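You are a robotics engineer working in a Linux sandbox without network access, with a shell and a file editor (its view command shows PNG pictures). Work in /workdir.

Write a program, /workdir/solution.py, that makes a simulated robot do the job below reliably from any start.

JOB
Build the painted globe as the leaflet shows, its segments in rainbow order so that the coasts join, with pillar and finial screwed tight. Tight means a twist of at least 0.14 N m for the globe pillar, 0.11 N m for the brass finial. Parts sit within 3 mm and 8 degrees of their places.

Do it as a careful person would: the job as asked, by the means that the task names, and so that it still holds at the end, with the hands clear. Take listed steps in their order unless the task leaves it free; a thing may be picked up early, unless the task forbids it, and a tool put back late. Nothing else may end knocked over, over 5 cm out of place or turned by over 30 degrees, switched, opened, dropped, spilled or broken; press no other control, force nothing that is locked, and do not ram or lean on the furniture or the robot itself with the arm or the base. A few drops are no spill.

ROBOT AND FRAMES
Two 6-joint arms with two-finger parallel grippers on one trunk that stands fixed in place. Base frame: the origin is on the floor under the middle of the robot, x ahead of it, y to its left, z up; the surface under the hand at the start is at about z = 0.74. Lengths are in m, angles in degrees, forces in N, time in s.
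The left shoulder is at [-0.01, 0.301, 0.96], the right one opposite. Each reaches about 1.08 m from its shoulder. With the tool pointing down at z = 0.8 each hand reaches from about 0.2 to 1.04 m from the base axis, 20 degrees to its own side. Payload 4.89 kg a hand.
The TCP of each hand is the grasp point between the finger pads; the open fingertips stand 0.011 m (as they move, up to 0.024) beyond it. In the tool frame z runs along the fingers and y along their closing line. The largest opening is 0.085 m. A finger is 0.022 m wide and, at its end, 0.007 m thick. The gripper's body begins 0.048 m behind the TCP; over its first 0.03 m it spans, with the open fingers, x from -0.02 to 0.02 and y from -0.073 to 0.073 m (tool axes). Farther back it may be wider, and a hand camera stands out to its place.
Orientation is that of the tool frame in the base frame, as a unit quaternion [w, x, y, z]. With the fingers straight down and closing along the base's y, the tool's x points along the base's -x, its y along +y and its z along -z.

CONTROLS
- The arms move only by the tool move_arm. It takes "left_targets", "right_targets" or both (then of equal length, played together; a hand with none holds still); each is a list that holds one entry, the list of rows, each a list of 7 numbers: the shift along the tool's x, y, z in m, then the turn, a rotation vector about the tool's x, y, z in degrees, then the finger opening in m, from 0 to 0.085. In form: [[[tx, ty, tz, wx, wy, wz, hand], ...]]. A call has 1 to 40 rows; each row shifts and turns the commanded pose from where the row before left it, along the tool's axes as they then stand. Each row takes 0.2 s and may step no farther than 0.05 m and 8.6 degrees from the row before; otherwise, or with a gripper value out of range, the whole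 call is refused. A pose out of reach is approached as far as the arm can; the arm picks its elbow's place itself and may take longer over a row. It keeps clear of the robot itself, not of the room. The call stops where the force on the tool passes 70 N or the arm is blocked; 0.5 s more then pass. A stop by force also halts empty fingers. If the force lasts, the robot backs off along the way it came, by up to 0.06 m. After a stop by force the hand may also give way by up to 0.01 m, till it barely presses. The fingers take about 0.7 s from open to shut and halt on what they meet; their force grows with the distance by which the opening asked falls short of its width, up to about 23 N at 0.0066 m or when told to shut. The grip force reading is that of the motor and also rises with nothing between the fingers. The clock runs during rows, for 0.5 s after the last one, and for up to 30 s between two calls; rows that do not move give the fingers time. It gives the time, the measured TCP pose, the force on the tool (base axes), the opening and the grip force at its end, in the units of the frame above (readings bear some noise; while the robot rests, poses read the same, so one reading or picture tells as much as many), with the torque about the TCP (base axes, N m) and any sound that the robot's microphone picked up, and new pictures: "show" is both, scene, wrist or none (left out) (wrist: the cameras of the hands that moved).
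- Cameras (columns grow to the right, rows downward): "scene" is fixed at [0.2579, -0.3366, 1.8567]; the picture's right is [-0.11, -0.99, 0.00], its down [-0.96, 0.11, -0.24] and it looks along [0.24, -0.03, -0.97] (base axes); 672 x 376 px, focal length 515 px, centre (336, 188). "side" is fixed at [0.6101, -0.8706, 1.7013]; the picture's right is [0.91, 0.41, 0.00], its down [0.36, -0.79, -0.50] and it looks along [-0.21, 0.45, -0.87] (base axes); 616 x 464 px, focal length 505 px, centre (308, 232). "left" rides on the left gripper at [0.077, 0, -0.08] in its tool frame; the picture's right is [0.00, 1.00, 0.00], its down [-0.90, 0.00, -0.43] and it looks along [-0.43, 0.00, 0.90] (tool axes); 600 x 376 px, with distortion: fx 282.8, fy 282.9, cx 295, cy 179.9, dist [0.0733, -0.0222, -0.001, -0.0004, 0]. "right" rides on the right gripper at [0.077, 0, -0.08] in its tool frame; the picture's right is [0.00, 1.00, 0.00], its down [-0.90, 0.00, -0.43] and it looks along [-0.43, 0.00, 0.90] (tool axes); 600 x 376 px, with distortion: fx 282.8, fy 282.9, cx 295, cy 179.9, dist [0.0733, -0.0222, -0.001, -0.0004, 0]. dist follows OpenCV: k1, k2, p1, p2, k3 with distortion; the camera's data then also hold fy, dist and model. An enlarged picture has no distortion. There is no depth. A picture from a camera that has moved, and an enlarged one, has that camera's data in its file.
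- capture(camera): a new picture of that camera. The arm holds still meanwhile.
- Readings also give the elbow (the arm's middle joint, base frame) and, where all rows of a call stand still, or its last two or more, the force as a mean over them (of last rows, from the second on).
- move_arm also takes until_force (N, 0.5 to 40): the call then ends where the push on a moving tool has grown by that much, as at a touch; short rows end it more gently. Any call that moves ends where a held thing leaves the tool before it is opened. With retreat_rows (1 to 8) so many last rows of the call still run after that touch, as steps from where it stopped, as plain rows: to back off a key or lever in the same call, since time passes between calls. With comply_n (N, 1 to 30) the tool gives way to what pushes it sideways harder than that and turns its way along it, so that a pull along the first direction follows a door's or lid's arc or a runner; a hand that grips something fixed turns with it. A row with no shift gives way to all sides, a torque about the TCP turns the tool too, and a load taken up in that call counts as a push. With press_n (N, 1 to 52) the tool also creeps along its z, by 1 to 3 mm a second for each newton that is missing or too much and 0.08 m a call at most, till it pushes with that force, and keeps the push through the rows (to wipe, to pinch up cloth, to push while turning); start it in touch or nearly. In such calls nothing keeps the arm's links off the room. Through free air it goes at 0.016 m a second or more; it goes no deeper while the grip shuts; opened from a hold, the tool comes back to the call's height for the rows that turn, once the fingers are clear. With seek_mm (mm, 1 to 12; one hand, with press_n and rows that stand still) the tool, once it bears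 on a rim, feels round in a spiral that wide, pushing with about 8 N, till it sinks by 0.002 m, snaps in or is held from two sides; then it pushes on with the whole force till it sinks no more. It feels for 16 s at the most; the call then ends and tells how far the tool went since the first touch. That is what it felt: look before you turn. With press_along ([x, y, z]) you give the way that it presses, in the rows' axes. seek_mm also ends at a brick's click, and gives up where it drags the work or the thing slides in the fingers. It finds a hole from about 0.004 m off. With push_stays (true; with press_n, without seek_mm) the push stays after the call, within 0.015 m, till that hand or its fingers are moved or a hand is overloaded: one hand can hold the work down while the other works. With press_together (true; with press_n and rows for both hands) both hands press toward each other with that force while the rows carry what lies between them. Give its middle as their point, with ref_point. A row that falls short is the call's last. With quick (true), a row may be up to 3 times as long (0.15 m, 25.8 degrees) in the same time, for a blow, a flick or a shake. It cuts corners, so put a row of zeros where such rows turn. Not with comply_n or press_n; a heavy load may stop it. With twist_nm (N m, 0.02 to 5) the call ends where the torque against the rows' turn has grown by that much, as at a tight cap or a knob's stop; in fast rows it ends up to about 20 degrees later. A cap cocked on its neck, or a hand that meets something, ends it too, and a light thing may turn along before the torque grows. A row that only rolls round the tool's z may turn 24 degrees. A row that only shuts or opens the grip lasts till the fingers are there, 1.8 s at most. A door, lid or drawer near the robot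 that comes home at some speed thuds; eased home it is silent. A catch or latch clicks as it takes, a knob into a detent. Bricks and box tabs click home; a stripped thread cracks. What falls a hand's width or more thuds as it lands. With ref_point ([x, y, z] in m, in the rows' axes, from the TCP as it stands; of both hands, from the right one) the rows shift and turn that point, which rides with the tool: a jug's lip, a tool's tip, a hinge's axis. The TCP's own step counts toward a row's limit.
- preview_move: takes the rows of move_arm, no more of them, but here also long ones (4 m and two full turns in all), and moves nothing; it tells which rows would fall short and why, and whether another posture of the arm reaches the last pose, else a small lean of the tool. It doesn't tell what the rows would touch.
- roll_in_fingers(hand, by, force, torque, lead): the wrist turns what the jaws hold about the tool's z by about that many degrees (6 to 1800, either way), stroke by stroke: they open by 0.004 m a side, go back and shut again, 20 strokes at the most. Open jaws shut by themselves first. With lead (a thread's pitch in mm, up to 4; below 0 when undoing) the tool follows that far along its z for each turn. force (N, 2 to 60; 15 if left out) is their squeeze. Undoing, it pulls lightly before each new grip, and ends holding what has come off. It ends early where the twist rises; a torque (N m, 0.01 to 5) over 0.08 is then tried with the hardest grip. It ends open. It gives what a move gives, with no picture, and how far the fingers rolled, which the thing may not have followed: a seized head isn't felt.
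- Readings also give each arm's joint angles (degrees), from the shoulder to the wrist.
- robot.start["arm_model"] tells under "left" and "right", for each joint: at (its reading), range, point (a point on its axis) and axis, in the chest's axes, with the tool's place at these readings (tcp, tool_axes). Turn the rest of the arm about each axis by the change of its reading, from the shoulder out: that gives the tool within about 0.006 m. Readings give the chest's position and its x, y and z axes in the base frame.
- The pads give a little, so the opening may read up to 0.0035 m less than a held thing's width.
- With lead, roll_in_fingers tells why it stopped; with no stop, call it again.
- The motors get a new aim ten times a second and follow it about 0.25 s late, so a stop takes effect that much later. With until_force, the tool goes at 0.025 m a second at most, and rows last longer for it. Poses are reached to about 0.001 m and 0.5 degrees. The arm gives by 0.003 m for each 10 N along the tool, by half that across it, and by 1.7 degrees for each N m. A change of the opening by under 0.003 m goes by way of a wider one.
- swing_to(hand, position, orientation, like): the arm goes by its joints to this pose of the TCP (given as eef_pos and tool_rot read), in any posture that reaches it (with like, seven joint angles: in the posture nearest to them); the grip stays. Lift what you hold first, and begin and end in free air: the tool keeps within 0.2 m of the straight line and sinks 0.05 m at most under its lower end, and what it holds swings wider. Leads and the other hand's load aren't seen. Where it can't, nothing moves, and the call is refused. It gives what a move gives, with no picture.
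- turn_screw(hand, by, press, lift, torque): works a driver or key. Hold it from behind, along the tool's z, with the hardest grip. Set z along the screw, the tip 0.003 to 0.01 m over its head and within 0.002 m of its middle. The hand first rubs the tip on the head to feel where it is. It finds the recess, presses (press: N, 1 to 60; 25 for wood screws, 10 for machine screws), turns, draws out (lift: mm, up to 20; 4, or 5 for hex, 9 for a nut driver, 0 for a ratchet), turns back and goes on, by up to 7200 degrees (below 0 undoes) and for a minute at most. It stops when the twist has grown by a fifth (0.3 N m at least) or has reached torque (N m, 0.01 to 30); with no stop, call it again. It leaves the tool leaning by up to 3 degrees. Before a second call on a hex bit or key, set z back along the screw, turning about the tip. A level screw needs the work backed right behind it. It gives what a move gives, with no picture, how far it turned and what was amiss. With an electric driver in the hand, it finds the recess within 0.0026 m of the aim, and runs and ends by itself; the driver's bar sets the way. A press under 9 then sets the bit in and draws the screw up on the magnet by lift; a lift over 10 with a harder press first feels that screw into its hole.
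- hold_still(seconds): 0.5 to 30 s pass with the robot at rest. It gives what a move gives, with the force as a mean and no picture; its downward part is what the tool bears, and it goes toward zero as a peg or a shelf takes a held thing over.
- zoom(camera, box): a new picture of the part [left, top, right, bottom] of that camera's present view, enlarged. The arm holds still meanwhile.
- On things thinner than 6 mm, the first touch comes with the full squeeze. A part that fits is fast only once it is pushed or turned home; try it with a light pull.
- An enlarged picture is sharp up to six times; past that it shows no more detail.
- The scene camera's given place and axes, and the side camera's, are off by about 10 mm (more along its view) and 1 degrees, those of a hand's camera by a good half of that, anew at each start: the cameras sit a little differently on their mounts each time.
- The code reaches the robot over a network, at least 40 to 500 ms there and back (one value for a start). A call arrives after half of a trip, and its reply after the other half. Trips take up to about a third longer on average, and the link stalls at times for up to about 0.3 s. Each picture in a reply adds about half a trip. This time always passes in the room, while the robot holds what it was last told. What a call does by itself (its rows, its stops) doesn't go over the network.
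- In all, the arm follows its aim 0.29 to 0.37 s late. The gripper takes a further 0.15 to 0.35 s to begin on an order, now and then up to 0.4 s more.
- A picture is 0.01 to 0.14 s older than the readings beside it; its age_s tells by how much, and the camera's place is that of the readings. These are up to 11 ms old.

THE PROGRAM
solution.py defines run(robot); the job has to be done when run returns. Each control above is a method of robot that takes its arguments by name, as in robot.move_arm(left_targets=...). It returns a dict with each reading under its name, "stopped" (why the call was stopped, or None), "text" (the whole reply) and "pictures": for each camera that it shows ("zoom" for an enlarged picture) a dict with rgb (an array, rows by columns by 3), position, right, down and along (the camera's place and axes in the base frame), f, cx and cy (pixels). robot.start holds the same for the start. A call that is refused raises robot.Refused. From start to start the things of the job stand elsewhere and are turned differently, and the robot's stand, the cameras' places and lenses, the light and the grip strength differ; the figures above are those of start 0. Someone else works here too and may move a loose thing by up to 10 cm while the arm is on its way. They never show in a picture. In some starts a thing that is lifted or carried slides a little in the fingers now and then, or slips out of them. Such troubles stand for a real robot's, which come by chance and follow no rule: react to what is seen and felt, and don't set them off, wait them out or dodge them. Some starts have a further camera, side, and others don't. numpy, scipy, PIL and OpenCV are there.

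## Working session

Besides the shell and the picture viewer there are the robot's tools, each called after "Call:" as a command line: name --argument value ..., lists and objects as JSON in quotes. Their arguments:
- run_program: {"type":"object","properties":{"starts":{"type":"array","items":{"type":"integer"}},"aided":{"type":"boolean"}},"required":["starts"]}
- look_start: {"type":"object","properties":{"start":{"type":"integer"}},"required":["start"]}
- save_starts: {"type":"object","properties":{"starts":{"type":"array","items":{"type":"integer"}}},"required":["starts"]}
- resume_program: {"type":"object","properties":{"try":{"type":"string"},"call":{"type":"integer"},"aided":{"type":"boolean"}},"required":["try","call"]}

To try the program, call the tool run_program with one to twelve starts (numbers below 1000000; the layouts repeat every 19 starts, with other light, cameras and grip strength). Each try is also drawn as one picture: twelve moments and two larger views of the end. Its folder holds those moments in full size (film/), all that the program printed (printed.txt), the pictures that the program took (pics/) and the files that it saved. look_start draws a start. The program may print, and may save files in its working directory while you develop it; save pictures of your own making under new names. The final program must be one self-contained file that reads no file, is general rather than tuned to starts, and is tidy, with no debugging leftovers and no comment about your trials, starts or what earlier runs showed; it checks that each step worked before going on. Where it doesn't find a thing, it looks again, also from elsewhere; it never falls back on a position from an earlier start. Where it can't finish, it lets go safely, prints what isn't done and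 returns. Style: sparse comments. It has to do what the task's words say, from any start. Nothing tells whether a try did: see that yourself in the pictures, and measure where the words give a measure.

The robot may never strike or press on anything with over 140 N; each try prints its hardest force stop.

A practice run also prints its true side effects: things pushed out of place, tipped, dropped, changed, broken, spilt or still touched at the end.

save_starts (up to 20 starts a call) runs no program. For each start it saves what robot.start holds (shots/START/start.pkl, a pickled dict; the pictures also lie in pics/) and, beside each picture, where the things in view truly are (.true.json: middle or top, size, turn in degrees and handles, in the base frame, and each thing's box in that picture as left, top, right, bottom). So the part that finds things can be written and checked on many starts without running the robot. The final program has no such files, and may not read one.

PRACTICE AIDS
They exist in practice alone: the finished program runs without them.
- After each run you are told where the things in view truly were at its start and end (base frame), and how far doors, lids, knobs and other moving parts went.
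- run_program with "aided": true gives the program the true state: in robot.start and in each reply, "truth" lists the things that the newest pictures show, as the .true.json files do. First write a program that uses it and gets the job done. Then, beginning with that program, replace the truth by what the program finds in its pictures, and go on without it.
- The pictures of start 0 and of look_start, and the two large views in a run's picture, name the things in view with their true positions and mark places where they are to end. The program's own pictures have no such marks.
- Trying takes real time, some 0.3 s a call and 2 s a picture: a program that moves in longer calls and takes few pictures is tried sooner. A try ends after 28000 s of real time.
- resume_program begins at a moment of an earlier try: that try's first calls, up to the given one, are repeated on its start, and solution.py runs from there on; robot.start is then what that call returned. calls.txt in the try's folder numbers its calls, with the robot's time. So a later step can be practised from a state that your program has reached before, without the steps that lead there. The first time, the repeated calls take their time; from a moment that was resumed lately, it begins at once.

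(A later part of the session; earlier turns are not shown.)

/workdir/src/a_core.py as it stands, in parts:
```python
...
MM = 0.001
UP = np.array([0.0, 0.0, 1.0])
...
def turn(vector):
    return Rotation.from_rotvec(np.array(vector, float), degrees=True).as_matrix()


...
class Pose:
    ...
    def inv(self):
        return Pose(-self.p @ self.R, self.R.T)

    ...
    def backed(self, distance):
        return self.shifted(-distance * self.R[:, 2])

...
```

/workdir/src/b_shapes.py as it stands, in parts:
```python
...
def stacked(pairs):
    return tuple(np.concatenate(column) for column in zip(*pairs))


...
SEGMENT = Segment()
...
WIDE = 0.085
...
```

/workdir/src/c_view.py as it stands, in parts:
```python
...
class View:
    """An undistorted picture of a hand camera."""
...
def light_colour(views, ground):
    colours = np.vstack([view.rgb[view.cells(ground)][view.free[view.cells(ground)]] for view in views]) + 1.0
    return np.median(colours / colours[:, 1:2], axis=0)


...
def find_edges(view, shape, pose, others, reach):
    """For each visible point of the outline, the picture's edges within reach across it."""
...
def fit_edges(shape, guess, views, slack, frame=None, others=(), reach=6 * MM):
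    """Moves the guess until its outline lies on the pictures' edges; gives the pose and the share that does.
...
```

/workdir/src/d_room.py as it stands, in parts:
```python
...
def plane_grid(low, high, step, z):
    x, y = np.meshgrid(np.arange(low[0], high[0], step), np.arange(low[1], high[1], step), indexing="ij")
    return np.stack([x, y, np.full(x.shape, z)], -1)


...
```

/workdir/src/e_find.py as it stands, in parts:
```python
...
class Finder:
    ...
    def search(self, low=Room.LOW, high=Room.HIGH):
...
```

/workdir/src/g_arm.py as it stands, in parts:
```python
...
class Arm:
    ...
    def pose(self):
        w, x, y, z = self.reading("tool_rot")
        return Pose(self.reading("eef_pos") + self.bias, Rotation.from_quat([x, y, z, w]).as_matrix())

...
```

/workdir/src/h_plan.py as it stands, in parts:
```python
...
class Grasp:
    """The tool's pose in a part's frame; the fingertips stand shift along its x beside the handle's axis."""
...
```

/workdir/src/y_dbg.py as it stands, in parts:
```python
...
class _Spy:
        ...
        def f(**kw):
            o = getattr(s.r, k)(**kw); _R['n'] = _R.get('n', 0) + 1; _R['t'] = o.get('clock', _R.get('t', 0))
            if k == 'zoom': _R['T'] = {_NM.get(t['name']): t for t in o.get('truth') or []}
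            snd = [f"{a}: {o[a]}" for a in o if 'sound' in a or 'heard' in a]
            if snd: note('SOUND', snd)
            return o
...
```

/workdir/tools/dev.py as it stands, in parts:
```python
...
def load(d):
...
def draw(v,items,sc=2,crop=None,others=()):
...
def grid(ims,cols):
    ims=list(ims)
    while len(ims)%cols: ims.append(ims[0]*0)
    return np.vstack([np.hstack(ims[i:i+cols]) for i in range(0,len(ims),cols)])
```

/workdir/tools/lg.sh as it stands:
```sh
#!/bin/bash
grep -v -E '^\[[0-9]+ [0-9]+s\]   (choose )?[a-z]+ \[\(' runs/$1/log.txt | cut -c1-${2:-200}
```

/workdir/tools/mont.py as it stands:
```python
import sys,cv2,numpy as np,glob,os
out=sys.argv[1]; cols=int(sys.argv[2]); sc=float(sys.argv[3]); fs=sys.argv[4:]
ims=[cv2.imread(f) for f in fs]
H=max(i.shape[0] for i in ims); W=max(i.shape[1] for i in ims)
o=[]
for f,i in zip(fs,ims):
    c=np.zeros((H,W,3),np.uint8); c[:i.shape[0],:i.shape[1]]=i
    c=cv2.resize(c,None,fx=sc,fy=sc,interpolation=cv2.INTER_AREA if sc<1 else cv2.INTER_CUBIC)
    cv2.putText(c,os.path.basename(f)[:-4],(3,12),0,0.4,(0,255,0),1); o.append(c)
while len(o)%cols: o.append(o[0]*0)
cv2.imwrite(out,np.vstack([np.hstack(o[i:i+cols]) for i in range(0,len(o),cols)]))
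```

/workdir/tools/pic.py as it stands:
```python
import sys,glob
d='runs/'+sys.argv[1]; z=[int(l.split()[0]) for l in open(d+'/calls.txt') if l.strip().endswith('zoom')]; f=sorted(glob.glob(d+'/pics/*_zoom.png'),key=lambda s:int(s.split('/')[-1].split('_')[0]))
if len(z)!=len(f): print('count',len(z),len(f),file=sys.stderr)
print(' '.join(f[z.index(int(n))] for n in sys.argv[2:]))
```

Call:
run_program --starts '[2,11,42,13]' --aided true

```text
start 2: the program ran to its end; ended at 1071 s after 641 calls; force stops 0; side effects: none; picture: runs/019_start2/film.png
truly, at the start (base frame, m): weighted globe foot middle [0.497, -0.25, 0.757], turned -90.0 degrees; south cap middle [0.406, -0.116, 0.793], turned -93.0 degrees; red globe segment middle [0.557, 0.108, 0.79], turned -17.0 degrees; orange globe segment middle [0.558, -0.526, 0.799], turned -96.0 degrees; yellow globe segment middle [0.491, -0.649, 0.79], turned 56.0 degrees; green globe segment middle [0.421, 0.113, 0.79], turned -120.0 degrees; teal globe segment middle [0.603, -0.212, 0.79], turned -1.0 degrees; blue globe segment middle [0.558, -0.122, 0.79], turned -71.0 degrees; purple globe segment middle [0.793, -0.02, 0.79], turned 101.0 degrees; pink globe segment middle [0.647, -0.581, 0.79], turned 60.0 degrees; north cap middle [0.407, -0.381, 0.761], turned -90.0 degrees; globe pillar middle [0.51, -0.394, 0.84], turned -25.0 degrees; brass finial middle [0.404, -0.27, 0.754], turned -6.0 degrees; drying board middle [0.497, -0.5, 0.749], turned -90.0 degrees; drying board middle [0.497, 0.0, 0.749], turned -90.0 degrees; black spacer middle [0.427, 0.18, 0.744], turned -180.0 degrees
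truly, at the end (base frame, m): weighted globe foot middle [0.498, -0.25, 0.757], turned -92.0 degrees; south cap middle [0.498, -0.25, 0.855], turned -94.0 degrees; red globe segment middle [0.468, -0.276, 0.874], turned -137.0 degrees; orange globe segment middle [0.495, -0.289, 0.874], turned -93.0 degrees; yellow globe segment middle [0.524, -0.28, 0.874], turned -48.0 degrees; green globe segment middle [0.537, -0.252, 0.874], turned -3.0 degrees; teal globe segment middle [0.527, -0.224, 0.874], turned 42.0 degrees; blue globe segment middle [0.5, -0.211, 0.874], turned 87.0 degrees; purple globe segment middle [0.471, -0.221, 0.874], turned 131.0 degrees; pink globe segment middle [0.647, -0.581, 0.79], turned 60.0 degrees; north cap middle [0.407, -0.381, 0.761], turned -90.0 degrees; globe pillar middle [0.498, -0.25, 0.862], turned -18.0 degrees; brass finial middle [0.404, -0.27, 0.754], turned -6.0 degrees; leaflet middle [0.772, -0.291, 0.873], turned -89.0 degrees; red hill wheel middle [0.497, 0.48, 0.748], turned -146.0 degrees; large thumb nut middle [0.397, 0.35, 0.747], turned 180.0 degrees
Looking again: teal has been moved
Looking again: purple cannot be taken where it lies
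Looking again: purple does not sit in its place
Not done: purple, pink, north, finial

start 11: the program ran to its end; ended at 1568 s after 782 calls; force stops 0; side effects: none; picture: runs/019_start11/film.png
truly, at the start (base frame, m): weighted globe foot middle [0.454, -0.264, 0.757], turned -95.0 degrees; south cap middle [0.34, -0.119, 0.793], turned -87.0 degrees; red globe segment middle [0.368, 0.102, 0.79], turned 89.0 degrees; orange globe segment middle [0.625, -0.596, 0.79], turned 73.0 degrees; yellow globe segment middle [0.507, -0.405, 0.79], turned -75.0 degrees; green globe segment middle [0.542, -0.127, 0.79], turned -176.0 degrees; teal globe segment middle [0.393, -0.613, 0.79], turned -179.0 degrees; blue globe segment middle [0.561, 0.086, 0.79], turned -34.0 degrees; purple globe segment middle [0.512, -0.036, 0.799], turned -81.0 degrees; pink globe segment middle [0.414, -0.398, 0.79], turned -124.0 degrees; north cap middle [0.309, -0.271, 0.761], turned -93.0 degrees; globe pillar middle [0.442, -0.131, 0.84], turned -59.0 degrees; brass finial middle [0.564, -0.332, 0.754], turned 83.0 degrees; drying board middle [0.441, -0.003, 0.749], turned -90.0 degrees; leaflet middle [0.757, -0.27, 0.873], turned -96.0 degrees; drying board middle [0.447, -0.5, 0.749], turned -90.0 degrees
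truly, at the end (base frame, m): weighted globe foot middle [0.436, -0.27, 0.757], turned -100.0 degrees; south cap middle [0.435, -0.27, 0.855], turned -96.0 degrees; red globe segment middle [0.404, -0.295, 0.874], turned -141.0 degrees; orange globe segment middle [0.431, -0.31, 0.874], turned -96.0 degrees; yellow globe segment middle [0.46, -0.302, 0.874], turned -52.0 degrees; green globe segment middle [0.475, -0.275, 0.874], turned -6.0 degrees; teal globe segment middle [0.466, -0.245, 0.874], turned 38.0 degrees; blue globe segment middle [0.44, -0.231, 0.874], turned 84.0 degrees; purple globe segment middle [0.41, -0.239, 0.874], turned 128.0 degrees; pink globe segment middle [0.414, -0.398, 0.79], turned -124.0 degrees; north cap middle [0.309, -0.271, 0.761], turned -93.0 degrees; globe pillar middle [0.436, -0.27, 0.862], turned -58.0 degrees; brass finial middle [0.564, -0.332, 0.754], turned 83.0 degrees; drying board middle [0.447, -0.5, 0.749], turned -90.0 degrees; red hill wheel middle [0.447, 0.48, 0.748], turned -146.0 degrees; large thumb nut middle [0.347, 0.35, 0.747], turned 180.0 degrees
Looking again: teal does not go into its place
Looking again: the arm fell short
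Looking again: the fingers met something at pink
Not done: pink, north, finial

start 42: the program ran to its end; ended at 969 s after 491 calls; force stops 0; side effects: none; picture: runs/019_start42/film.png
truly, at the start (base frame, m): weighted globe foot middle [0.497, -0.25, 0.757], turned -90.0 degrees; south cap middle [0.383, -0.114, 0.793], turned 94.0 degrees; red globe segment middle [0.503, 0.112, 0.771], turned 158.0 degrees; orange globe segment middle [0.579, -0.469, 0.799], turned -88.0 degrees; yellow globe segment middle [0.304, -0.588, 0.79], turned -59.0 degrees; green globe segment middle [0.608, -0.325, 0.79], turned 101.0 degrees; teal globe segment middle [0.638, -0.596, 0.79], turned -107.0 degrees; blue globe segment middle [0.388, 0.102, 0.79], turned 174.0 degrees; purple globe segment middle [0.726, 0.041, 0.79], turned -150.0 degrees; pink globe segment middle [0.486, -0.593, 0.79], turned -58.0 degrees; north cap middle [0.397, -0.37, 0.761], turned -90.0 degrees; globe pillar middle [0.391, -0.219, 0.84], turned -152.0 degrees; brass finial middle [0.399, -0.589, 0.754], turned -85.0 degrees; drying board middle [0.497, 0.0, 0.749], turned -90.0 degrees; drying board middle [0.492, -0.489, 0.749], turned -91.0 degrees; green tree wheel middle [0.512, 0.2, 0.748], turned -163.0 degrees
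truly, at the end (base frame, m): weighted globe foot middle [0.496, -0.249, 0.757], turned -91.0 degrees; south cap middle [0.496, -0.249, 0.855], turned 93.0 degrees; red globe segment middle [0.468, -0.279, 0.874], turned -132.0 degrees; orange globe segment middle [0.497, -0.289, 0.874], turned -88.0 degrees; yellow globe segment middle [0.525, -0.276, 0.874], turned -42.0 degrees; green globe segment middle [0.535, -0.247, 0.874], turned 2.0 degrees; teal globe segment middle [0.634, -0.616, 0.77], turned 150.0 degrees; blue globe segment middle [0.388, 0.102, 0.79], turned 174.0 degrees; purple globe segment middle [0.726, 0.041, 0.79], turned -150.0 degrees; pink globe segment middle [0.486, -0.593, 0.79], turned -58.0 degrees; north cap middle [0.397, -0.37, 0.761], turned -90.0 degrees; globe pillar middle [0.496, -0.249, 0.862], turned -147.0 degrees; brass finial middle [0.399, -0.589, 0.754], turned -85.0 degrees; drying board middle [0.492, -0.489, 0.749], turned -91.0 degrees; large thumb nut middle [0.397, 0.35, 0.747], turned 180.0 degrees
Looking again: yellow is not where it was
Looking again: teal slipped out of the fingers
Looking again: stopped in row 2 (right hand): the held thing left the tool; the commanded pose is now the meas
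Not done: teal, blue, purple, pink, north, finial

start 13: the program ran to its end; ended at 786 s after 448 calls; force stops 0; side effects: none; picture: runs/019_start13/film.png
truly, at the start (base frame, m): weighted globe foot middle [0.606, -0.261, 0.757], turned 67.0 degrees; south cap middle [0.43, -0.18, 0.793], turned -78.0 degrees; red globe segment middle [0.449, 0.059, 0.79], turned -162.0 degrees; orange globe segment middle [0.513, -0.669, 0.79], turned -164.0 degrees; yellow globe segment middle [0.445, -0.301, 0.79], turned -169.0 degrees; green globe segment middle [0.641, -0.121, 0.79], turned 93.0 degrees; teal globe segment middle [0.686, -0.573, 0.799], turned 24.0 degrees; blue globe segment middle [0.782, -0.03, 0.79], turned -60.0 degrees; purple globe segment middle [0.549, 0.045, 0.79], turned -125.0 degrees; pink globe segment middle [0.443, -0.576, 0.799], turned 29.0 degrees; north cap middle [0.443, -0.427, 0.761], turned -96.0 degrees; globe pillar middle [0.574, -0.466, 0.84], turned -71.0 degrees; brass finial middle [0.6, -0.409, 0.754], turned -76.0 degrees; drying board middle [0.547, -0.55, 0.749], turned -90.0 degrees; drying board middle [0.547, -0.05, 0.749], turned -90.0 degrees; black spacer middle [0.477, 0.13, 0.744], turned -180.0 degrees
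truly, at the end (base frame, m): weighted globe foot middle [0.599, -0.264, 0.757], turned 53.0 degrees; south cap middle [0.599, -0.264, 0.855], turned -87.0 degrees; red globe segment middle [0.572, -0.293, 0.874], turned -133.0 degrees; orange globe segment middle [0.607, -0.4, 0.771], turned 33.0 degrees; yellow globe segment middle [0.687, -0.344, 0.77], turned 85.0 degrees; green globe segment middle [0.755, -0.442, 0.77], turned -122.0 degrees; teal globe segment middle [0.686, -0.573, 0.799], turned 24.0 degrees; blue globe segment middle [0.782, -0.03, 0.79], turned -60.0 degrees; purple globe segment middle [0.549, 0.045, 0.79], turned -125.0 degrees; pink globe segment middle [0.443, -0.576, 0.799], turned 29.0 degrees; north cap middle [0.443, -0.427, 0.761], turned -96.0 degrees; globe pillar middle [0.599, -0.264, 0.862], turned -74.0 degrees; brass finial middle [0.611, -0.445, 0.75], turned 133.0 degrees; leaflet middle [0.87, -0.325, 0.873], turned -80.0 degrees; drying board middle [0.547, -0.55, 0.749], turned -90.0 degrees; red hill wheel middle [0.547, 0.43, 0.748], turned -146.0 degrees
Looking again: the arm fell short
Looking again: the arm fell short
Looking again: green cannot be taken where it lies
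Not done: green, teal, blue, purple, pink, north, finial
```

```bash
cd /workdir; tools/lg.sh 019_start13 170 | grep -v -E 'vs truth|thread|stroke' | sed -n '8,200p' | tail -72
```

```text
[54 97s] PREVIEW 14 right hand would fall short: row 11, 12 (row 11: the arm would meet the other arm; short by 0.015 m and 7.0 degrees; no clear posture reaches the last
[54 97s] no route [0.2  0.24 1.05]
[75 134s] globe [-0.54 -0.23 -0.14] 0.0 0.84 [ 605.77 -261.67  738.38] 0.0
[84 146s] locate pillar 3 0.7 [ 573.67 -466.31  737.31] 0.2
[87 151s] hover pillar [ 0.93  0.08 -0.03] 0.85 lean 0 contact 0.036 0.022
[89 157s] grip 0.0081 [-0.7 -0.2  0.4] [-0.62 -0.08  0.63]
[93 163s] in hand pillar [-0.76 -0.2   1.84] [-0.08  0.3   0.09] 0.95 (0, 0)
[94 163s] line up [0.68 0.55 0.  ] 0.0 0.96
[99 173s] sink 0 2.7 [1.19 2.62 0.81] None [0.95 0.55]
[129 235s] STOP stopped in row 10 (right hand): the torque grew by the amount asked; the commanded pose is now the m [-0.2  0.6 -0.7] [ 0.61 -0.27  0.93]
[143 255s] globe [ 0.24 -0.08 -0.1 ] 0.0 0.92 [ 604.14 -266.32  738.28] 0.0
[143 255s] inspect pillar [ 0.04 -0.06 -0.64] [-0.04  0.03  0.  ] 0.97
[145 261s] collar 120 32
[149 267s]   twist [0.08] 0.0353 [-0.4  0.   6.2]
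[151 270s]   twist [0.18 0.13] 0.0353 [-0.8   0.8   6.52]
[155 274s]   twist [0.21 0.18 0.18 0.13] 0.0353 [-0.06  0.81  7.09]
[159 278s]   twist [0.2  0.21 0.16 0.21] 0.0353 [-0.18 -0.05  6.94]
[171 300s] globe [ 0.06 -0.51 -0.38] 0.0 0.86 [ 604.2  -266.83  737.89] 0.0
[171 300s] inspect pillar [ 0.05 -0.08 -0.55] [0.02 0.05 0.  ] 0.95
[177 309s] no route [ 0.39 -0.37  1.05]
[180 314s] locate south 3 0.93 [ 430.03 -180.79  737.94] 0.2
[183 324s] hover south [ 0.41  0.53 -0.05] 0.95 lean 0 contact 0.011 0.032
[185 328s] grip 0.0179 [0.  0.5 1.4] [ 0.34 -0.75 -0.41]
[189 335s] in hand south [ 0.27 -0.24 -0.75] [-0.67  0.22  0.57] 0.99 (0, 0)
[190 335s] line up [-0.94  0.68  0.  ] 0.0 0.96
[196 355s] sink 0 0.4 [-1.36  2.86  0.43] None [0.49 0.38]
[207 372s] globe [-0.94 -0.11  1.45] 0.0 0.82 [ 603.25 -266.94  739.35] 0.0
[207 372s] inspect south [-0.14 -0.42 -1.26] [  -0.22   -0.05 -168.39] 0.98
[216 390s] locate red 3 0.72 [459.23  61.71 737.96] 0.1
[219 395s] hover red [ 0.81 -0.03 -0.4 ] 0.96 lean 0 contact 0.0105 0.0244
[221 400s] grip 0.0108 [-0.2  0.   0.7] [1.02 0.92 0.72]
[226 410s] in hand red [ 0.32 -0.16  1.05] [-0.19  0.27  0.16] 0.88 (0, 0)
[227 410s] line up [0.68 0.03 0.  ] -1.5 0.82
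[233 422s] sink 0 -2.2 [-0.05  0.09  1.12] None [-0.46 -0.06]
[234 423s] open [ 0.3 -0.9  0.4] 0.0145
[246 441s] globe [-0.11 -0.27 -1.53] -0.8 0.88 [ 603.14 -267.21  737.82] -124.2
[246 441s] inspect red [ 0.08 -0.12 -0.  ] [-0.08  0.52  0.96] 0.86
[255 455s] locate orange 3 0.69 [ 523.32 -666.22  738.  ] 0.2
[258 460s] hover orange [ 0.25 -0.55 -0.23] 0.93 lean 0 contact 0.011 0.0244
[260 465s] grip 0.0108 [ 0.3 -0.2  0.2] [-0.24  1.02  0.72]
[265 476s] in hand orange [-0.54 -0.19  1.95] [-0.01  0.13  0.31] 0.93 (0, 0)
[266 476s] line up [0.42 0.08 0.  ] 0.4 0.73
[271 486s] sink 0 -1.4 [-0.12 -0.31  1.05] None [-0.07 -0.36]
[272 488s] open [ 0.2 -0.7 -0.1] 0.0144
[284 507s] globe [-0.29  0.4   0.71] -0.8 0.85 [ 602.85 -266.81  738.53] -124.9
[284 507s] inspect orange [-0.71 -0.71 -0.47] [-0.24  0.98  0.54] 0.87
[293 522s] locate yellow 3 0.8 [ 455.94 -299.46  737.69] 0.2
[296 527s] hover yellow [ 0.89 -0.08 -0.27] 0.95 lean 0 contact 0.0105 0.0244
[298 532s] grip 0.0109 [0.6 1.2 1.9] [0.73 0.46 1.07]
[303 542s] in hand yellow [-0.02  0.04  1.45] [-0.34  0.5   0.68] 0.93 (0, 0)
[304 542s] line up [ 1.15 -0.36  0.  ] -0.7 0.81
[309 554s] sink 0 -1.8 [ 0.94 -0.26  1.26] None [-0.11 -0.21]
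[310 556s] open [ 0.7 -1.  -0.1] 0.0148
[322 573s] globe [ 0.83 -0.72 -0.56] 0.0 0.8 [ 603.67 -267.54  737.97] -124.9
[322 573s] inspect yellow [-1.21 -0.73 -0.22] [-0.11  0.91 -0.54] 0.86
[331 587s] locate green 3 0.71 [ 641.82 -132.62  737.67] 0.4
[334 592s] hover green [ 0.04  1.22 -0.12] 0.91 lean 0 contact 0.011 0.0244
[336 597s] grip 0.0109 [-0.6  1.1  0.7] [ 1.14 -1.3   0.94]
[341 608s] in hand green [-3.1  -0.13  1.97] [-0.37  0.6   0.1 ] 0.95 (0, 0)
[342 608s] line up [-0.32  0.3   0.  ] -0.7 0.75
[352 625s] sink 0 7.1 [3.96 0.59 0.44] None [0.15 0.91]
[354 627s] in hand green [-0.68 -0.12  0.22] [-0.32 -8.84  3.29] 0.6 (16, 0)
[362 641s] sink 1 13.7 [5.18 1.54 0.79] None [1.1  1.26]
[364 642s] in hand green [-1.88 -0.02  0.96] [  0.11 -21.89   3.95] 0.79 (16, 0)
Looking again: the arm fell short
[367 652s] SOUND ['heard: thud']
Looking again: the arm fell short
[411 724s] survey 18 959 [-5.03 -1.26 -2.06] [-0.01 -0.05 -0.48] [(array([ 0.77, -0.35]), 10, np.float64(0.215)), (array([0.74, 0.24]), 0, np.float64(0.219))]
[438 770s] globe [ 0.06 -0.37 -0.29] -9.6 0.65 [ 598.97 -264.65  738.01] -132.3
[447 784s] locate green 3 0.67 [ 706.76 -433.63  780.57] 92.9
Looking again: green cannot be taken where it lies
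Not done: green, teal, blue, purple, pink, north, finial
```

```bash
cd /workdir; tools/lg.sh 019_start13 170 | grep -A1 -E 'in hand (red|ora|yel|gre)|locate gre|inspect (yel|ora)' | grep -v '^--'; python tools/mont.py v/a.png 3 0.7 $(python tools/pic.py 019_start13 303 304 334 341 342 354)
```

```text
[226 410s] in hand red [ 0.32 -0.16  1.05] [-0.19  0.27  0.16] 0.88 (0, 0)
      vs truth [ 0.3  0.2 -3. ] yaw -0.1 tilt 0.4 1 [0.862, 0.962]
[265 476s] in hand orange [-0.54 -0.19  1.95] [-0.01  0.13  0.31] 0.93 (0, 0)
      vs truth [ 0.6 -1.7 -4. ] yaw -0.2 tilt 0.5 0 [0.861, 0.962]
[284 507s] inspect orange [-0.71 -0.71 -0.47] [-0.24  0.98  0.54] 0.87
      vs truth [-0.5 -0.4 -2.1] yaw -0.4 tilt 1.0 0 [0.824, 0.924]
[303 542s] in hand yellow [-0.02  0.04  1.45] [-0.34  0.5   0.68] 0.93 (0, 0)
      vs truth [ 0.4 -0.2 -2.7] yaw 0.6 tilt 0.5 0 [0.862, 0.963]
[322 573s] inspect yellow [-1.21 -0.73 -0.22] [-0.11  0.91 -0.54] 0.86
      vs truth [ 0.7 -0.8 -2.4] yaw -0.5 tilt 0.9 0 [0.824, 0.924]
[331 587s] locate green 3 0.71 [ 641.82 -132.62  737.67] 0.4
      vs truth [ 0.4 -0.3 -2.4] yaw -0.3 tilt 0.4 0 [0.74, 0.84]
[341 608s] in hand green [-3.1  -0.13  1.97] [-0.37  0.6   0.1 ] 0.95 (0, 0)
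      vs truth [ 1.5 -0.2 -3.7] yaw 0.2 tilt 0.9 1 [0.862, 0.962]
[354 627s] in hand green [-0.68 -0.12  0.22] [-0.32 -8.84  3.29] 0.6 (16, 0)
      vs truth [ 9.1  1.2 -2.2] yaw -3.1 tilt 9.2 1 [0.837, 0.939]
[364 642s] in hand green [-1.88 -0.02  0.96] [  0.11 -21.89   3.95] 0.79 (16, 0)
      vs truth [24.6  2.6  5.5] yaw -7.8 tilt 31.7 5 [0.837, 0.942]
[447 784s] locate green 3 0.67 [ 706.76 -433.63  780.57] 92.9
      vs truth [ 0.3 -0.6 -2.9] yaw -4.3 tilt 92.9 92 [0.735, 0.804]
```

View /workdir/v/a.png

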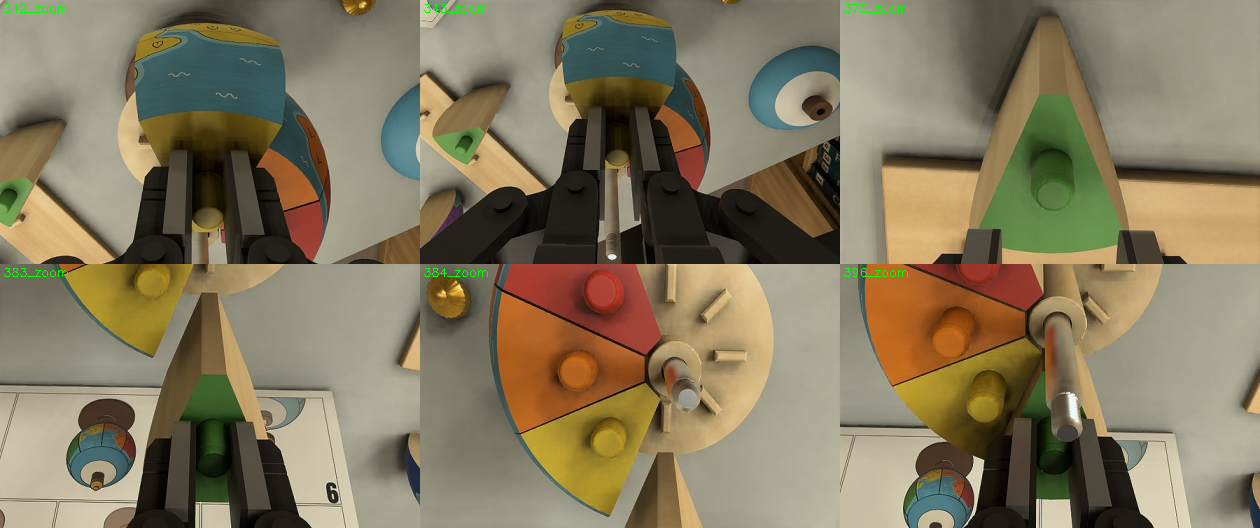

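```bash
cd /workdir; for s in 2 11 42; do echo == $s; tools/lg.sh 019_start$s 150 | awk '/locate south/{p=1} p' | awk '/in hand|sink|line up|Looking|SOUND|STOP/{print; if($0~/in hand/){getline; printf "%s\n", substr($0,6,45)}}' | sed 's/ None//; s/  */ /g; s/^\[\([0-9]*\) [0-9]*s\]/\1/' | tr '\n' '|' | sed 's/|\([0-9]* in hand\)/\n\1/g' | cut -c1-330; echo; done
```

```text
== 2
168 in hand south [ 0.23 0.16 -0.9 ] [-0.01 0.13 1.71] 0.91 (0, 0)| vs truth [-0.6 -0.1 -0.7] yaw 0.1 tilt 0.2 0|169 line up [-0.16 0.39 0. ] 0.0 0.93|176 sink 0 -0.1 [-0.94 -0.26 0.79] [-0.39 0.4 ]
206 in hand red [-1.08 0.13 0.04] [0.03 0.76 0.3 ] 0.92 (0, 0)| vs truth [-1.5 -1. -1.9] yaw -0.5 tilt 0.8 |207 line up [0.51 0.56 0. ] 0.0 0.91|219 sink 0 -2.5 [ 0.03 -0.16 0.89] [-0.18 0.55]
251 in hand orange [0.27 0.11 0.36] [0.57 0.51 0.13] 0.94 (0, 0)| vs truth [-1.1 -1.3 -2. ] yaw -0.4 tilt 0.9 |252 line up [0.08 0.13 0. ] 0.2 0.76|259 sink 0 -0.6 [-0.28 -0.34 1.38] [0.13 0.36]
291 in hand yellow [-0.71 0.09 0.85] [-0.26 0.61 0.23] 0.92 (0, 0)| vs truth [ 0.2 -0.4 -2.1] yaw 0.3 tilt 0.5 0|292 line up [0.08 0.21 0. ] -0.6 0.72|296 sink 0 -1.2 [ 0.05 -0.15 1.33] [0.77 0.16]
328 in hand green [-1.08 0.13 0.48] [-0.15 0.69 0.11] 0.95 (0, 0)| vs truth [ 0.2 -0. -1.7] yaw 0.6 tilt 0.9 0|329 line up [0.22 0.34 0. ] -0.7 0.71|337 sink 0 -0.6 [1.74 0.55 1.05] [0.08 0.19]|Looking again: teal has been moved
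438 in hand teal [-0.01 0.11 0.86] [0.53 0.33 0.54] 0.95 (0, 0)| vs truth [-1.5 -0.2 -1.3] yaw -0.2 tilt 0.7 |439 line up [-0.4 -0.33 0. ] 0.8 0.87|450 sink 0 -1.0 [0.54 0.54 1.58] [-0.32 0.09]
482 in hand blue [-0.83 0.2 0.8 ] [ 0.16 0.5 -0.03] 0.94 (0, 0)| vs truth [-1. 1.3 -1.9] yaw 0.4 tilt 0.4 0|483 line up [ 0.04 -0.55 0. ] -0.6 0.64|488 sink 0 -0.4 [0.42 0.88 1.48] [ 0.16 -0.03]|Looking again: purple cannot be taken where it lies
597 in hand purple [-0.35 -0.19 -0.27] [0.15 0.34 0.08] 0.96 (0, 0)| vs truth [-1.2 1.2 -0.9] yaw -0.1 tilt 0.2 
621 in hand purple [-0.01 0.2 0.29] [-0.02 -2. 1.94] 0.94 (0, 0)| vs truth [-0.2 0.4 -1.3] yaw 0.4 tilt 2.0 2|622 line up [ 1.06 -0.09 0. ] -0.0 0.81|627 sink 0 0.0 [0.5 0.13 0.88] [-0.13 0.28]|Looking again: purple does not sit in its place|

== 11
174 in hand south [-0.3 -0.04 -0.16] [ 0.02 -0.03 -0.57] 0.93 (0, 0)| vs truth [-0.3 0.4 -2.4] yaw 0.2 tilt 0.2 0|175 line up [-0.31 -0.62 0. ] 0.0 0.93|181 sink 0 0.1 [ 1.4 -1.05 0.87] [0.23 0.14]
212 in hand red [-1.7 -0.01 3.02] [0.36 0.96 0.33] 0.93 (0, 0)| vs truth [-0.2 -0.2 -3.3] yaw -0.5 tilt 1.1 |213 line up [0.66 0.59 0. ] -0.0 0.96|219 sink 0 -3.2 [-0.29 -0.02 1.25] [0.47 0.14]
251 in hand orange [-0.56 -0.09 1.9 ] [ 0.52 -0.31 1.3 ] 0.94 (0, 0)| vs truth [ 0. -0.2 -2.9] yaw -0.3 tilt 0.6 |252 line up [ 0.03 -0.28 0. ] -0.0 0.8|258 sink 0 -1.3 [-0.05 -0.6 1.14] [0.06 0.42]
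290 in hand yellow [-1.4 -0. 1.72] [0.36 0.79 0.39] 0.94 (0, 0)| vs truth [ 1.7 0.2 -3.7] yaw 0.3 tilt 0.9 0|291 line up [ 0.45 -0.24 0. ] -0.5 0.76|303 sink 0 0.8 [ 2.6 -1.94 0.37] [ 0.73 -0.44]
335 in hand green [-0.64 -0.01 1.63] [0.25 0.31 0.75] 0.94 (0, 0)| vs truth [ 1.5 0.6 -3.8] yaw -0.2 tilt 0.4 |336 line up [-0.07 -0.39 0. ] -0.8 0.7|348 sink 0 -0.5 [3.41 0.37 0.05] [ 0.67 -0.11]
381 in hand teal [-0.66 0.05 1.73] [ 0.17 0.69 -0.07] 0.96 (0, 0)| vs truth [ 1.6 1.8 -3.7] yaw 0.4 tilt 0.7 0|382 line up [ 0.11 -0.28 0. ] -0.7 0.63|394 sink 0 2.4 [2.29 3.29 0.64] [0.9 0.93]
396 in hand teal [1.12 0.41 5.74] [ 0.6 -16.9 -2.3] 0.62 (16, 0)| vs truth [ 8.9 10.6 -5.9] yaw 2.9 tilt 17.5 |404 sink 1 15.9 [3.78 5.04 1.07] [1. 0.56]
406 in hand teal [ 0.66 -0.14 3.17] [-0.96 -1.22 0.57] 0.68 (16, 0)| vs truth [ 6.4 9.3 -8.1] yaw 2.0 tilt 19.5 |415 sink 2 12.5 [2.49 3.57 0.92] [ 2.3 -0.1]
417 in hand teal [-1.89 0.1 2.42] [-0.53 -3.2 4.07] 0.5 (0, -8)| vs truth [10.2 11.7 -9.4] yaw -2.4 tilt 22.2|425 sink 3 17.1 [2.72 4.24 1.25] [-1.22 0.01]
427 in hand teal [ 0.58 -0.34 -0.85] [-0.33 2.52 -3.06] 0.69 (16, 0)| vs truth [ 7. 10.4 -10.1] yaw 0.6 tilt 20|437 sink 4 11.0 [2.06 3.49 0.29] [-0.12 1.65]
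439 in hand teal [ 2.43 0.26 -3.09] [0.48 0.5 0.01] 0.66 (16, 0)| vs truth [ 5.1 7.5 -7.6] yaw 0.7 tilt 18.8 |443 sink 5 13.2 [2.21 3.21 1.29] [-0.82 -1.15]|Looking again: teal does not go into its place
528 in hand teal [-3.85 -0.1 -0.93] [-0.05 0.11 1.74] 0.98 (0, 0)| vs truth [-2.2 -1.3 -2.4] yaw 23.5 tilt 81.0
552 in hand teal [-2.66 0.07 2.13] [ 0.43 0.27 -0.18] 0.88 (0, 0)| vs truth [ 1.9 1.6 -3.7] yaw -7.0 tilt 83.7
578 in hand teal [ 0.33 -0.08 -0.55] [-0.75 -0.22 -0.48] 0.97 (0, 0)| vs truth [ 2.6 2.3 -0.7] yaw -0.0 tilt 0.2 |Looking again: the arm fell short
659 in hand teal [-1.44 0.09 2.35] [ 0.32 0.83 -0.35] 0.95 (0, 0)| vs truth [ 0.9 1.1 -4.4] yaw 0.1 tilt 1.0 0|660 line up [ 0.11 -0.01 0. ] -0.2 0.68|672 sink 0 1.3 [2.91 2.15 0.63] [1.21 0.13]
704 in hand blue [-2.19 -0. 2.01] [0.16 0.76 0.25] 0.95 (0, 0)| vs truth [ 0.3 2.1 -3.9] yaw -0.3 tilt 0.5 |705 line up [ 0.5 -0.72 0. ] -0.0 0.61|711 sink 0 -1.2 [0.78 2.63 0.79] [-0.11 -0.24]
743 in hand purple [0.6 0.02 1.83] [0.42 0.17 0.4 ] 0.93 (0, 0)| vs truth [ 0.2 0.6 -3.3] yaw 0.3 tilt 0.4 0|744 line up [0.92 0.24 0. ] 0.7 0.7|754 sink 0 -0.9 [0.25 0.12 1.07] [-0.21 0.49]|780 STOP stopped in row 10 (right hand): the force on the tool changed by as much as was asked; the commanded [0. 0.4 1.5] [ 0.42 -0.39 0.8

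== 42
175 in hand south [-1. 0.08 -0.96] [ 0.21 -0.07 0.99] 0.95 (0, 0)| vs truth [-0.3 -0.8 0. ] yaw 0.1 tilt 0.4 0|176 line up [-0.29 -0.1 0. ] 0.0 0.92|187 sink 0 -0.0 [-0.65 -2.39 1.17] [ 0.3 -0.25]
218 in hand red [ 0.06 -0.12 1.32] [-1.18 -1.99 -0.57] 0.94 (0, 0)| vs truth [0.5 0.3 0. ] yaw -0.4 tilt 2.0 3 [
243 in hand red [-1.23 0.13 0.72] [0.56 0.71 0.02] 0.93 (0, 0)| vs truth [-1.8 -1.3 -1. ] yaw -0.1 tilt 1.0 |244 line up [-0.15 0.49 0. ] 0.0 0.87|252 sink 0 -2.9 [-0.34 -0.53 0.95] [ 0.26 -0.39]
284 in hand orange [-1.24 0.04 1.01] [0.1 0.27 0.14] 0.92 (0, 0)| vs truth [-0.6 -2.1 -0.9] yaw 0.4 tilt 0.4 0|285 line up [-0.15 -0.37 0. ] 0.0 0.78|296 sink 0 -1.4 [ 1.27 -2.05 0.97] [-0.03 -0.36]|Looking again: yellow is not where it was
380 in hand yellow [-0.94 0.88 0.5 ] [ 0.06 2.25 -1.82] 0.95 (0, 0)| vs truth [-0.2 -1. -0.8] yaw -0.4 tilt 2.2 
404 in hand yellow [-1.96 0.1 1.73] [-0.02 0.89 -0.06] 0.94 (0, 0)| vs truth [ 0.5 -1.6 -1.5] yaw 0.1 tilt 1.0 0|405 line up [ 0.26 -0.15 0. ] -0.1 0.74|417 sink 0 1.8 [ 3.45 -1.95 0.56] [ 0.27 -0.3 ]
449 in hand green [-0.71 0.08 1.09] [-0.01 0.64 0.03] 0.95 (0, 0)| vs truth [ 0.8 -1. -1.6] yaw 0.5 tilt 0.8 0|450 line up [0.3 0.04 0. ] -0.8 0.74|461 sink 0 -1.5 [ 2.18 -0.48 1.23] [0.61 0.14]|Looking again: teal slipped out of the fingers|490 STOP stopped in row 2 (right hand): the held thing left the tool; the commanded pose
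```

```bash
cd /workdir; cat >> tools/dev.py <<'E'
import json,re
class Run:
    def __init__(s,d):
        s.d=d='runs/'+d; z=[int(l.split()[0]) for l in open(d+'/calls.txt') if l.strip().endswith('zoom')]
        s.f=dict(zip(z,sorted(glob.glob(d+'/pics/*_zoom.png'),key=lambda s:int(s.split('/')[-1].split('_')[0])))); s.z=z
        s.log=open(d+'/log.txt').read().split('\n'); l=[l for l in s.log if 'survey' in l][0]; a,b=re.findall(r'\[([-\d\. e+]+)\]',l)[:2]
        s.mount=Pose(np.array(a.split(),float)*MM,turn(np.array(b.split(),float))); s.light=np.ones(3)
        s.light=light_colour([s.view(n) for n in z[2:12]],plane_grid((.35,-.65),(.7,.2),.01,.74))
    def view(s,n,opening=WIDE):
        j=json.load(open(s.f[n][:-4]+'.json')); j['rgb']=cv2.imread(s.f[n])[...,::-1]; return View(j,s.mount,s.light,opening)
    def before(s,n,k): return [m for m in s.z if m<=n][-k:]
    def lines(s,pat): return [(int(l[1:].split()[0]),l,s.log[i+1]) for i,l in enumerate(s.log) if re.search(pat,l)]
E
cat runs/019_start11/pics/001_zoom.json; cat > tools/t9.py <<'E'
exec(open('tools/dev.py').read())
ims=[]
for d,n,az,sh in (('019_start11',381,180,-6.5),('019_start2',328,180,-6.5),('019_start11',743,0,6.5),('019_start2',251,0,6.5)):
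    r=Run(d); v=r.view(n,.0108)
    best=max((fit_edges(SEGMENT,v.tool@Grasp(SEGMENT,az,0,sh*MM,.085,.014).pose.inv(),[v],[2.5,.4,5,.7,4,4],v.tool@Pose(UP*.017)) for az,sh in ((0,6.5),(180,-6.5))),key=lambda f:f[1])
    print(best[1],v.f); ims.append(draw(v,[(SEGMENT,best[0])],2.2,(560,760)))
cv2.imwrite('v/a.png',grid(ims[:3],3))
E
python tools/t9.py
```

```text
{"position": [0.4778, -0.08, 1.0674], "right": [-0.001, 1.0, 0.0002], "down": [0.9032, 0.0008, 0.4292], "along": [0.4292, 0.0007, -0.9032], "f": 290.8, "cx": 295.0, "cy": 180.1, "age_s": 0.092}0.9509803921568627 609.6
0.9565217391304348 545.8
0.9395973154362416 580.3
0.9428571428571428 545.8
```

View /workdir/v/a.png

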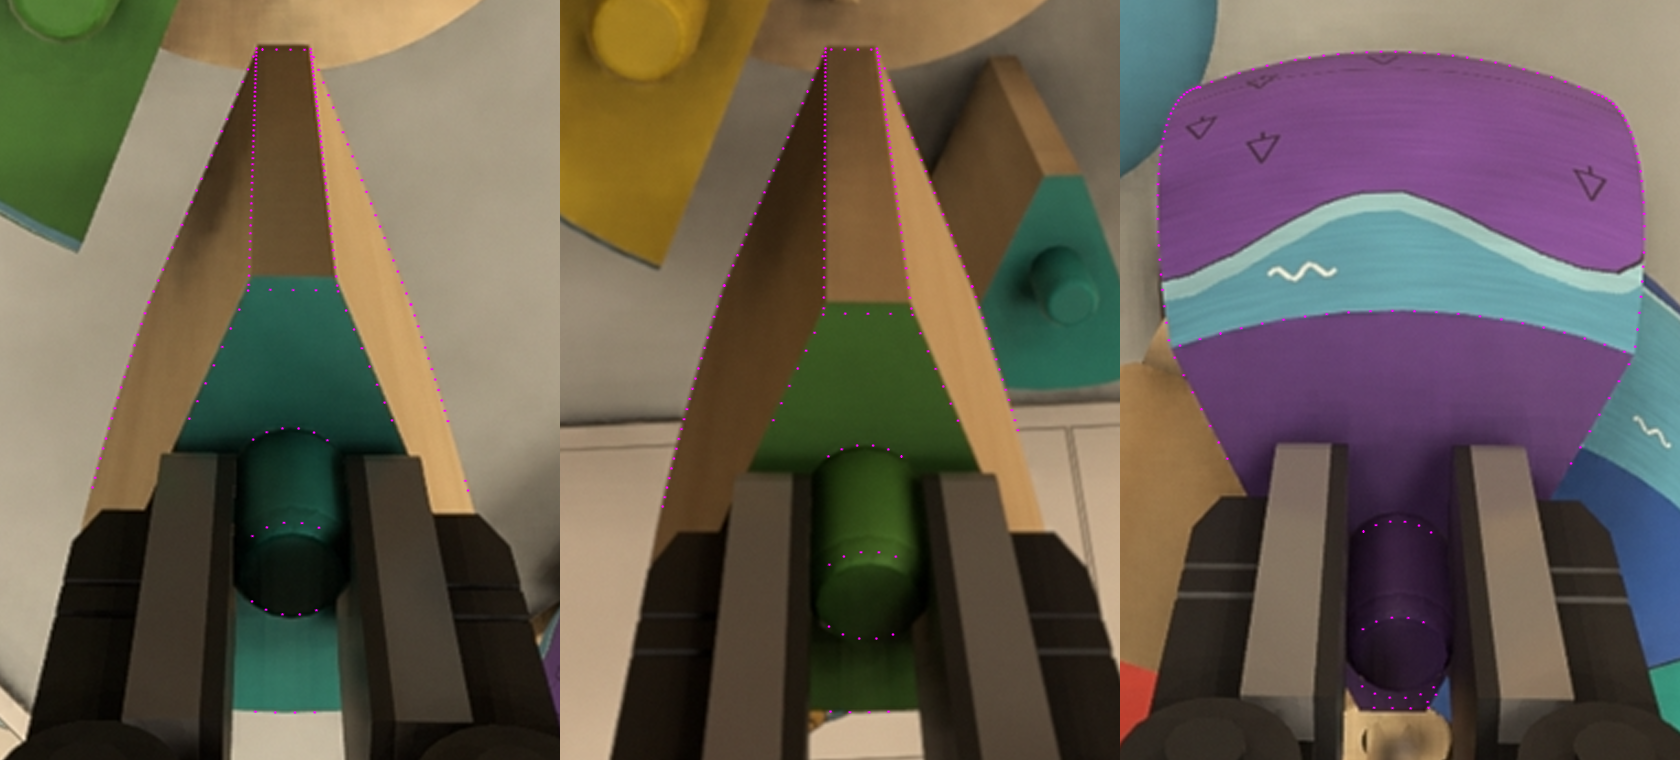

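```bash
cd /workdir; export OMP_NUM_THREADS=1 OPENBLAS_NUM_THREADS=1; cat > tools/t10.py <<'E'
exec(open('tools/dev.py').read())
sets=[]
for d in ('019_start11','019_start2','019_start13','019_start42'):
    r=Run(d)
    for n,l,t in r.lines(r'in hand (red|ora|yel|gre|tea|blu|pur).* 0\.9\d? \(0, 0\)'):
        v=r.view(n,.0108)
        if v.tool.tilt<175: continue
        best=max((fit_edges(SEGMENT,v.tool@Grasp(SEGMENT,az,0,sh*MM,.085,.014).pose.inv(),[v],[2.5,.4,5,.7,4,4],v.tool@Pose(UP*.017)) for az,sh in ((0,6.5),(180,-6.5))),key=lambda f:f[1])
        sets.append(['hand',[v],best[0]])
    for n,l,t in r.lines(r'hover (red|ora|yel|gre|tea|blu|pur).* 0\.9\d? lean 0'):
        V=[r.view(m) for m in r.before(n,4)[:3]]+[r.view(n,.0244)]; v=V[-1]
        best=max((fit_edges(SEGMENT,v.tool.backed(-.035)@Grasp(SEGMENT,az,0,sh*MM,.085,.014).pose.inv(),V,[3,3,3,0,0,4]) for az,sh in ((0,6.5),(180,-6.5))),key=lambda f:f[1])
        if best[1]>.75: sets.append(['hover',V[-1:],best[0]]); sets.append(['multi',V[:3],best[0]])
print(len(sets)); sets=sets[::2]
names=['SPHERE','EQUATOR','TOP','INNER','KNOB_OUT','GAP','KNOB']
def cost(vals):
    cls=type('S',(Segment,),{k:v*(1 if k=='KNOB' else MM) for k,v in zip(names,vals)}); s=cls(); out={}
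    for k,V,p in sets:
        p=p@Pose([(vals[4]-29)*MM,0,0]); p,_=fit_edges(s,p,V,[3,3,3,.3,.3,4],reach=1.5*MM)
        local,across,level,strength,pixel=stacked([e for v in V if (e:=find_edges(v,s,p,(),3*MM))])
        miss=np.where(strength>0,np.abs(level-(p(local)*across).sum(1)[:,None]),1).min(1)
        out.setdefault(k,[]).append(np.mean(np.log(1+(np.minimum(miss,2*MM)/(.15*MM))**2)))
    return np.array([np.mean(out[k]) for k in out])
x=np.array([70,45,85,9.4,29,.1,5.2]); print(cost([70,45,85,10,29,.25,5.2]),cost(x))
for it in range(3):
    for i,d in zip(range(7),(.3,.3,.3,.25,.25,.1,.1)):
        c=[]
        for k in (-1,0,1):
            y=x.copy(); y[i]+=k*d; c.append(cost(y).sum())
        x[i]+=d*np.clip((c[0]-c[2])/(2*max(c[0]+c[2]-2*c[1],1e-4)),-1.5,1.5)
    print(x,cost(x),flush=True)
E
timeout 570 python tools/t10.py
```

```text
53
[0.81 0.62 1.21] [0.67 0.56 1.39]
[69.55 44.9  85.    9.03 29.23  0.12  5.35] [0.58 0.37 0.82]
[69.33 45.06 85.01  9.09 29.22  0.13  5.38] [0.57 0.35 0.71]
[69.33 45.1  85.03  9.1  29.22  0.13  5.38] [0.57 0.36 0.71]
```

```bash
cd /workdir; tools/lg.sh 019_start2 170 | grep -B4 -A2 -E 'Looking' | cut -c1-170; tools/lg.sh 019_start42 170 | grep -B5 -E 'Looking'; tools/lg.sh 019_start11 170 | grep -B4 -E 'Looking again: the'; tools/lg.sh 019_start42 | grep -E -A9 'shift red'
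```

```text
      vs truth [-1.   0.1 -0.6] yaw 0.2 tilt 0.8 0 [0.824, 0.924]
[359 618s] locate teal 3 0.8 [ 590.23 -211.72  739.59] 0.4
      vs truth [-1.5  0.1 -0.5] yaw -0.3 tilt 0.4 0 [0.74, 0.84]
[362 624s] hover teal [-1.73 -0.95 -0.11] 0.07 lean 0 contact 0.011 0.0244
Looking again: teal has been moved
[399 674s] survey 18 2494 [-3.77 -1.98 13.06] [ 0.18  0.27 -0.03] [(array([ 0.67, -0.28]), 1, np.float64(0.23)), (array([0.69, 0.31]), 0, np.float64(0.22))]
[402 685s] no route [ 0.28 -0.41  1.05]
--
[501 850s] inspect blue [-1.42 -0.57  0.12] [-0.15  1.28 -0.1 ] 0.84
      vs truth [-0.6  0.7 -0.9] yaw 0.4 tilt 1.3 0 [0.824, 0.924]
[510 866s] locate purple 3 0.67 [793.42 -30.51 738.97] 0.4
      vs truth [-1.4  0.5 -1.1] yaw -0.1 tilt 0.4 0 [0.74, 0.84]
Looking again: purple cannot be taken where it lies
[547 921s] survey 18 2289 [-3.82 -2.19 12.48] [ 0.14  0.29 -0.03] [(array([ 0.67, -0.3 ]), 1, np.float64(0.229)), (array([0.68, 0.3 ]), 0, np.float64(0.206)), (array([ 0.
[551 930s] PREVIEW 15 right hand would fall short: row 12, 13, 14 (row 12: the arm would meet the other arm; short by 0.029 m and 4.0 degrees; no clear posture reaches th
--
[628 1054s] open [ 0.2  0.4 -0.5] 0.0147
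[640 1069s] globe [0.14 0.27 0.41] 0.3 0.79 [ 496.29 -250.11  739.63] -138.2
[640 1069s] inspect purple [-1.99 -3.99  4.82] [-0.1   0.87  0.6 ] 0.94
      vs truth [2.3 2.3 4.3] yaw 1.4 tilt 0.9 0 [0.824, 0.924]
Looking again: purple does not sit in its place
Not done: purple, pink, north, finial
[306 626s] no route [ 0.31 -0.47  1.05]
[306 626s] no route [ 0.42 -0.53  1.05]
[306 626s] no route [ 0.48 -0.75  1.05]
[306 626s] locate yellow 0 0.0 [ 297.37 -579.13  740.3 ] 0.5
      vs truth [-0.8 -1.   0.2] yaw -0.4 tilt 0.5 0 [0.74, 0.84]
Looking again: yellow is not where it was
--
      vs truth [-0.7 -1.2 -0.2] yaw 0.0 tilt 1.2 1 [0.824, 0.924]
[483 950s] locate teal 3 0.76 [ 639.78 -585.69  739.95] 0.3
      vs truth [-1.4 -0.4 -0.1] yaw -0.4 tilt 0.3 0 [0.74, 0.84]
[486 957s] hover teal [ 0.38 -0.76 -0.15] 0.86 lean 0 contact 0.011 0.0244
[488 962s] grip 0.0108 [0.4 0.2 1.4] [-0.2   0.02 -0.27]
Looking again: teal slipped out of the fingers
[490 965s] STOP stopped in row 2 (right hand): the held thing left the tool; the commanded pose is now the measured  [ 0.6 -0.1  0.9] [ 0.64 -0.59  0.87]
Looking again: stopped in row 2 (right hand): the held thing left the tool; the commanded pose is now the measured one
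[573 1164s] grip 0.011 [-0.1 -0.4  0.4] [ 0.55 -1.21 -1.94]
[578 1180s] in hand teal [ 0.33 -0.08 -0.55] [-0.75 -0.22 -0.48] 0.97 (0, 0)
      vs truth [ 2.6  2.3 -0.7] yaw -0.0 tilt 0.2 1 [0.769, 0.87]
[583 1188s] put down [0.6 1.4 0.1] 6.730442268601311
Looking again: the arm fell short
--
[776 1553s] locate pink 3 0.74 [ 420.23 -387.67  737.43] 0.2
      vs truth [ 0.1  1.  -2.6] yaw 0.0 tilt 0.2 0 [0.74, 0.84]
[779 1559s] hover pink [ 0.84 -0.4  -0.08] 0.93 lean 0 contact 0.0105 0.0244
[780 1563s] STOP stopped in row 10 (right hand): the force on the tool changed by as much as was asked; the commanded [0.  0.4 1.5] [ 0.42 -0.39  0.85]
Looking again: the fingers met something at pink
[208 423s] shift red tool tilt 33 50 [0.48 0.1  0.74] 0 [ 53.5   15.14 -29.96 -61.56] [ 41.36 -49.8   -5.27   4.44]
[212 439s] hover red [0.25 0.42 0.05] 0.97 lean -50 contact 0.009 0.0244
[214 444s] grip 0.011 [ 0.   0.5 -0.5] [1.24 0.87 0.05]
[218 454s] in hand red [ 0.06 -0.12  1.32] [-1.18 -1.99 -0.57] 0.94 (0, 0)
      vs truth [0.5 0.3 0. ] yaw -0.4 tilt 2.0 3 [0.771, 0.874]
[221 461s] put down [0.6 1.1 0. ] -1.9715667346703603
[232 480s] locate red 3 0.71 [480.62  97.22 740.31] 0.6
      vs truth [-0.7 -1.2  0.2] yaw 0.2 tilt 0.6 0 [0.74, 0.84]
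[235 491s] hover red [ 0.61  0.97 -0.42] 0.91 lean 0 contact 0.011 0.0244
[237 496s] grip 0.0107 [-0.5  0.5  0.1] [-0.56  0.47 -0.46]
```

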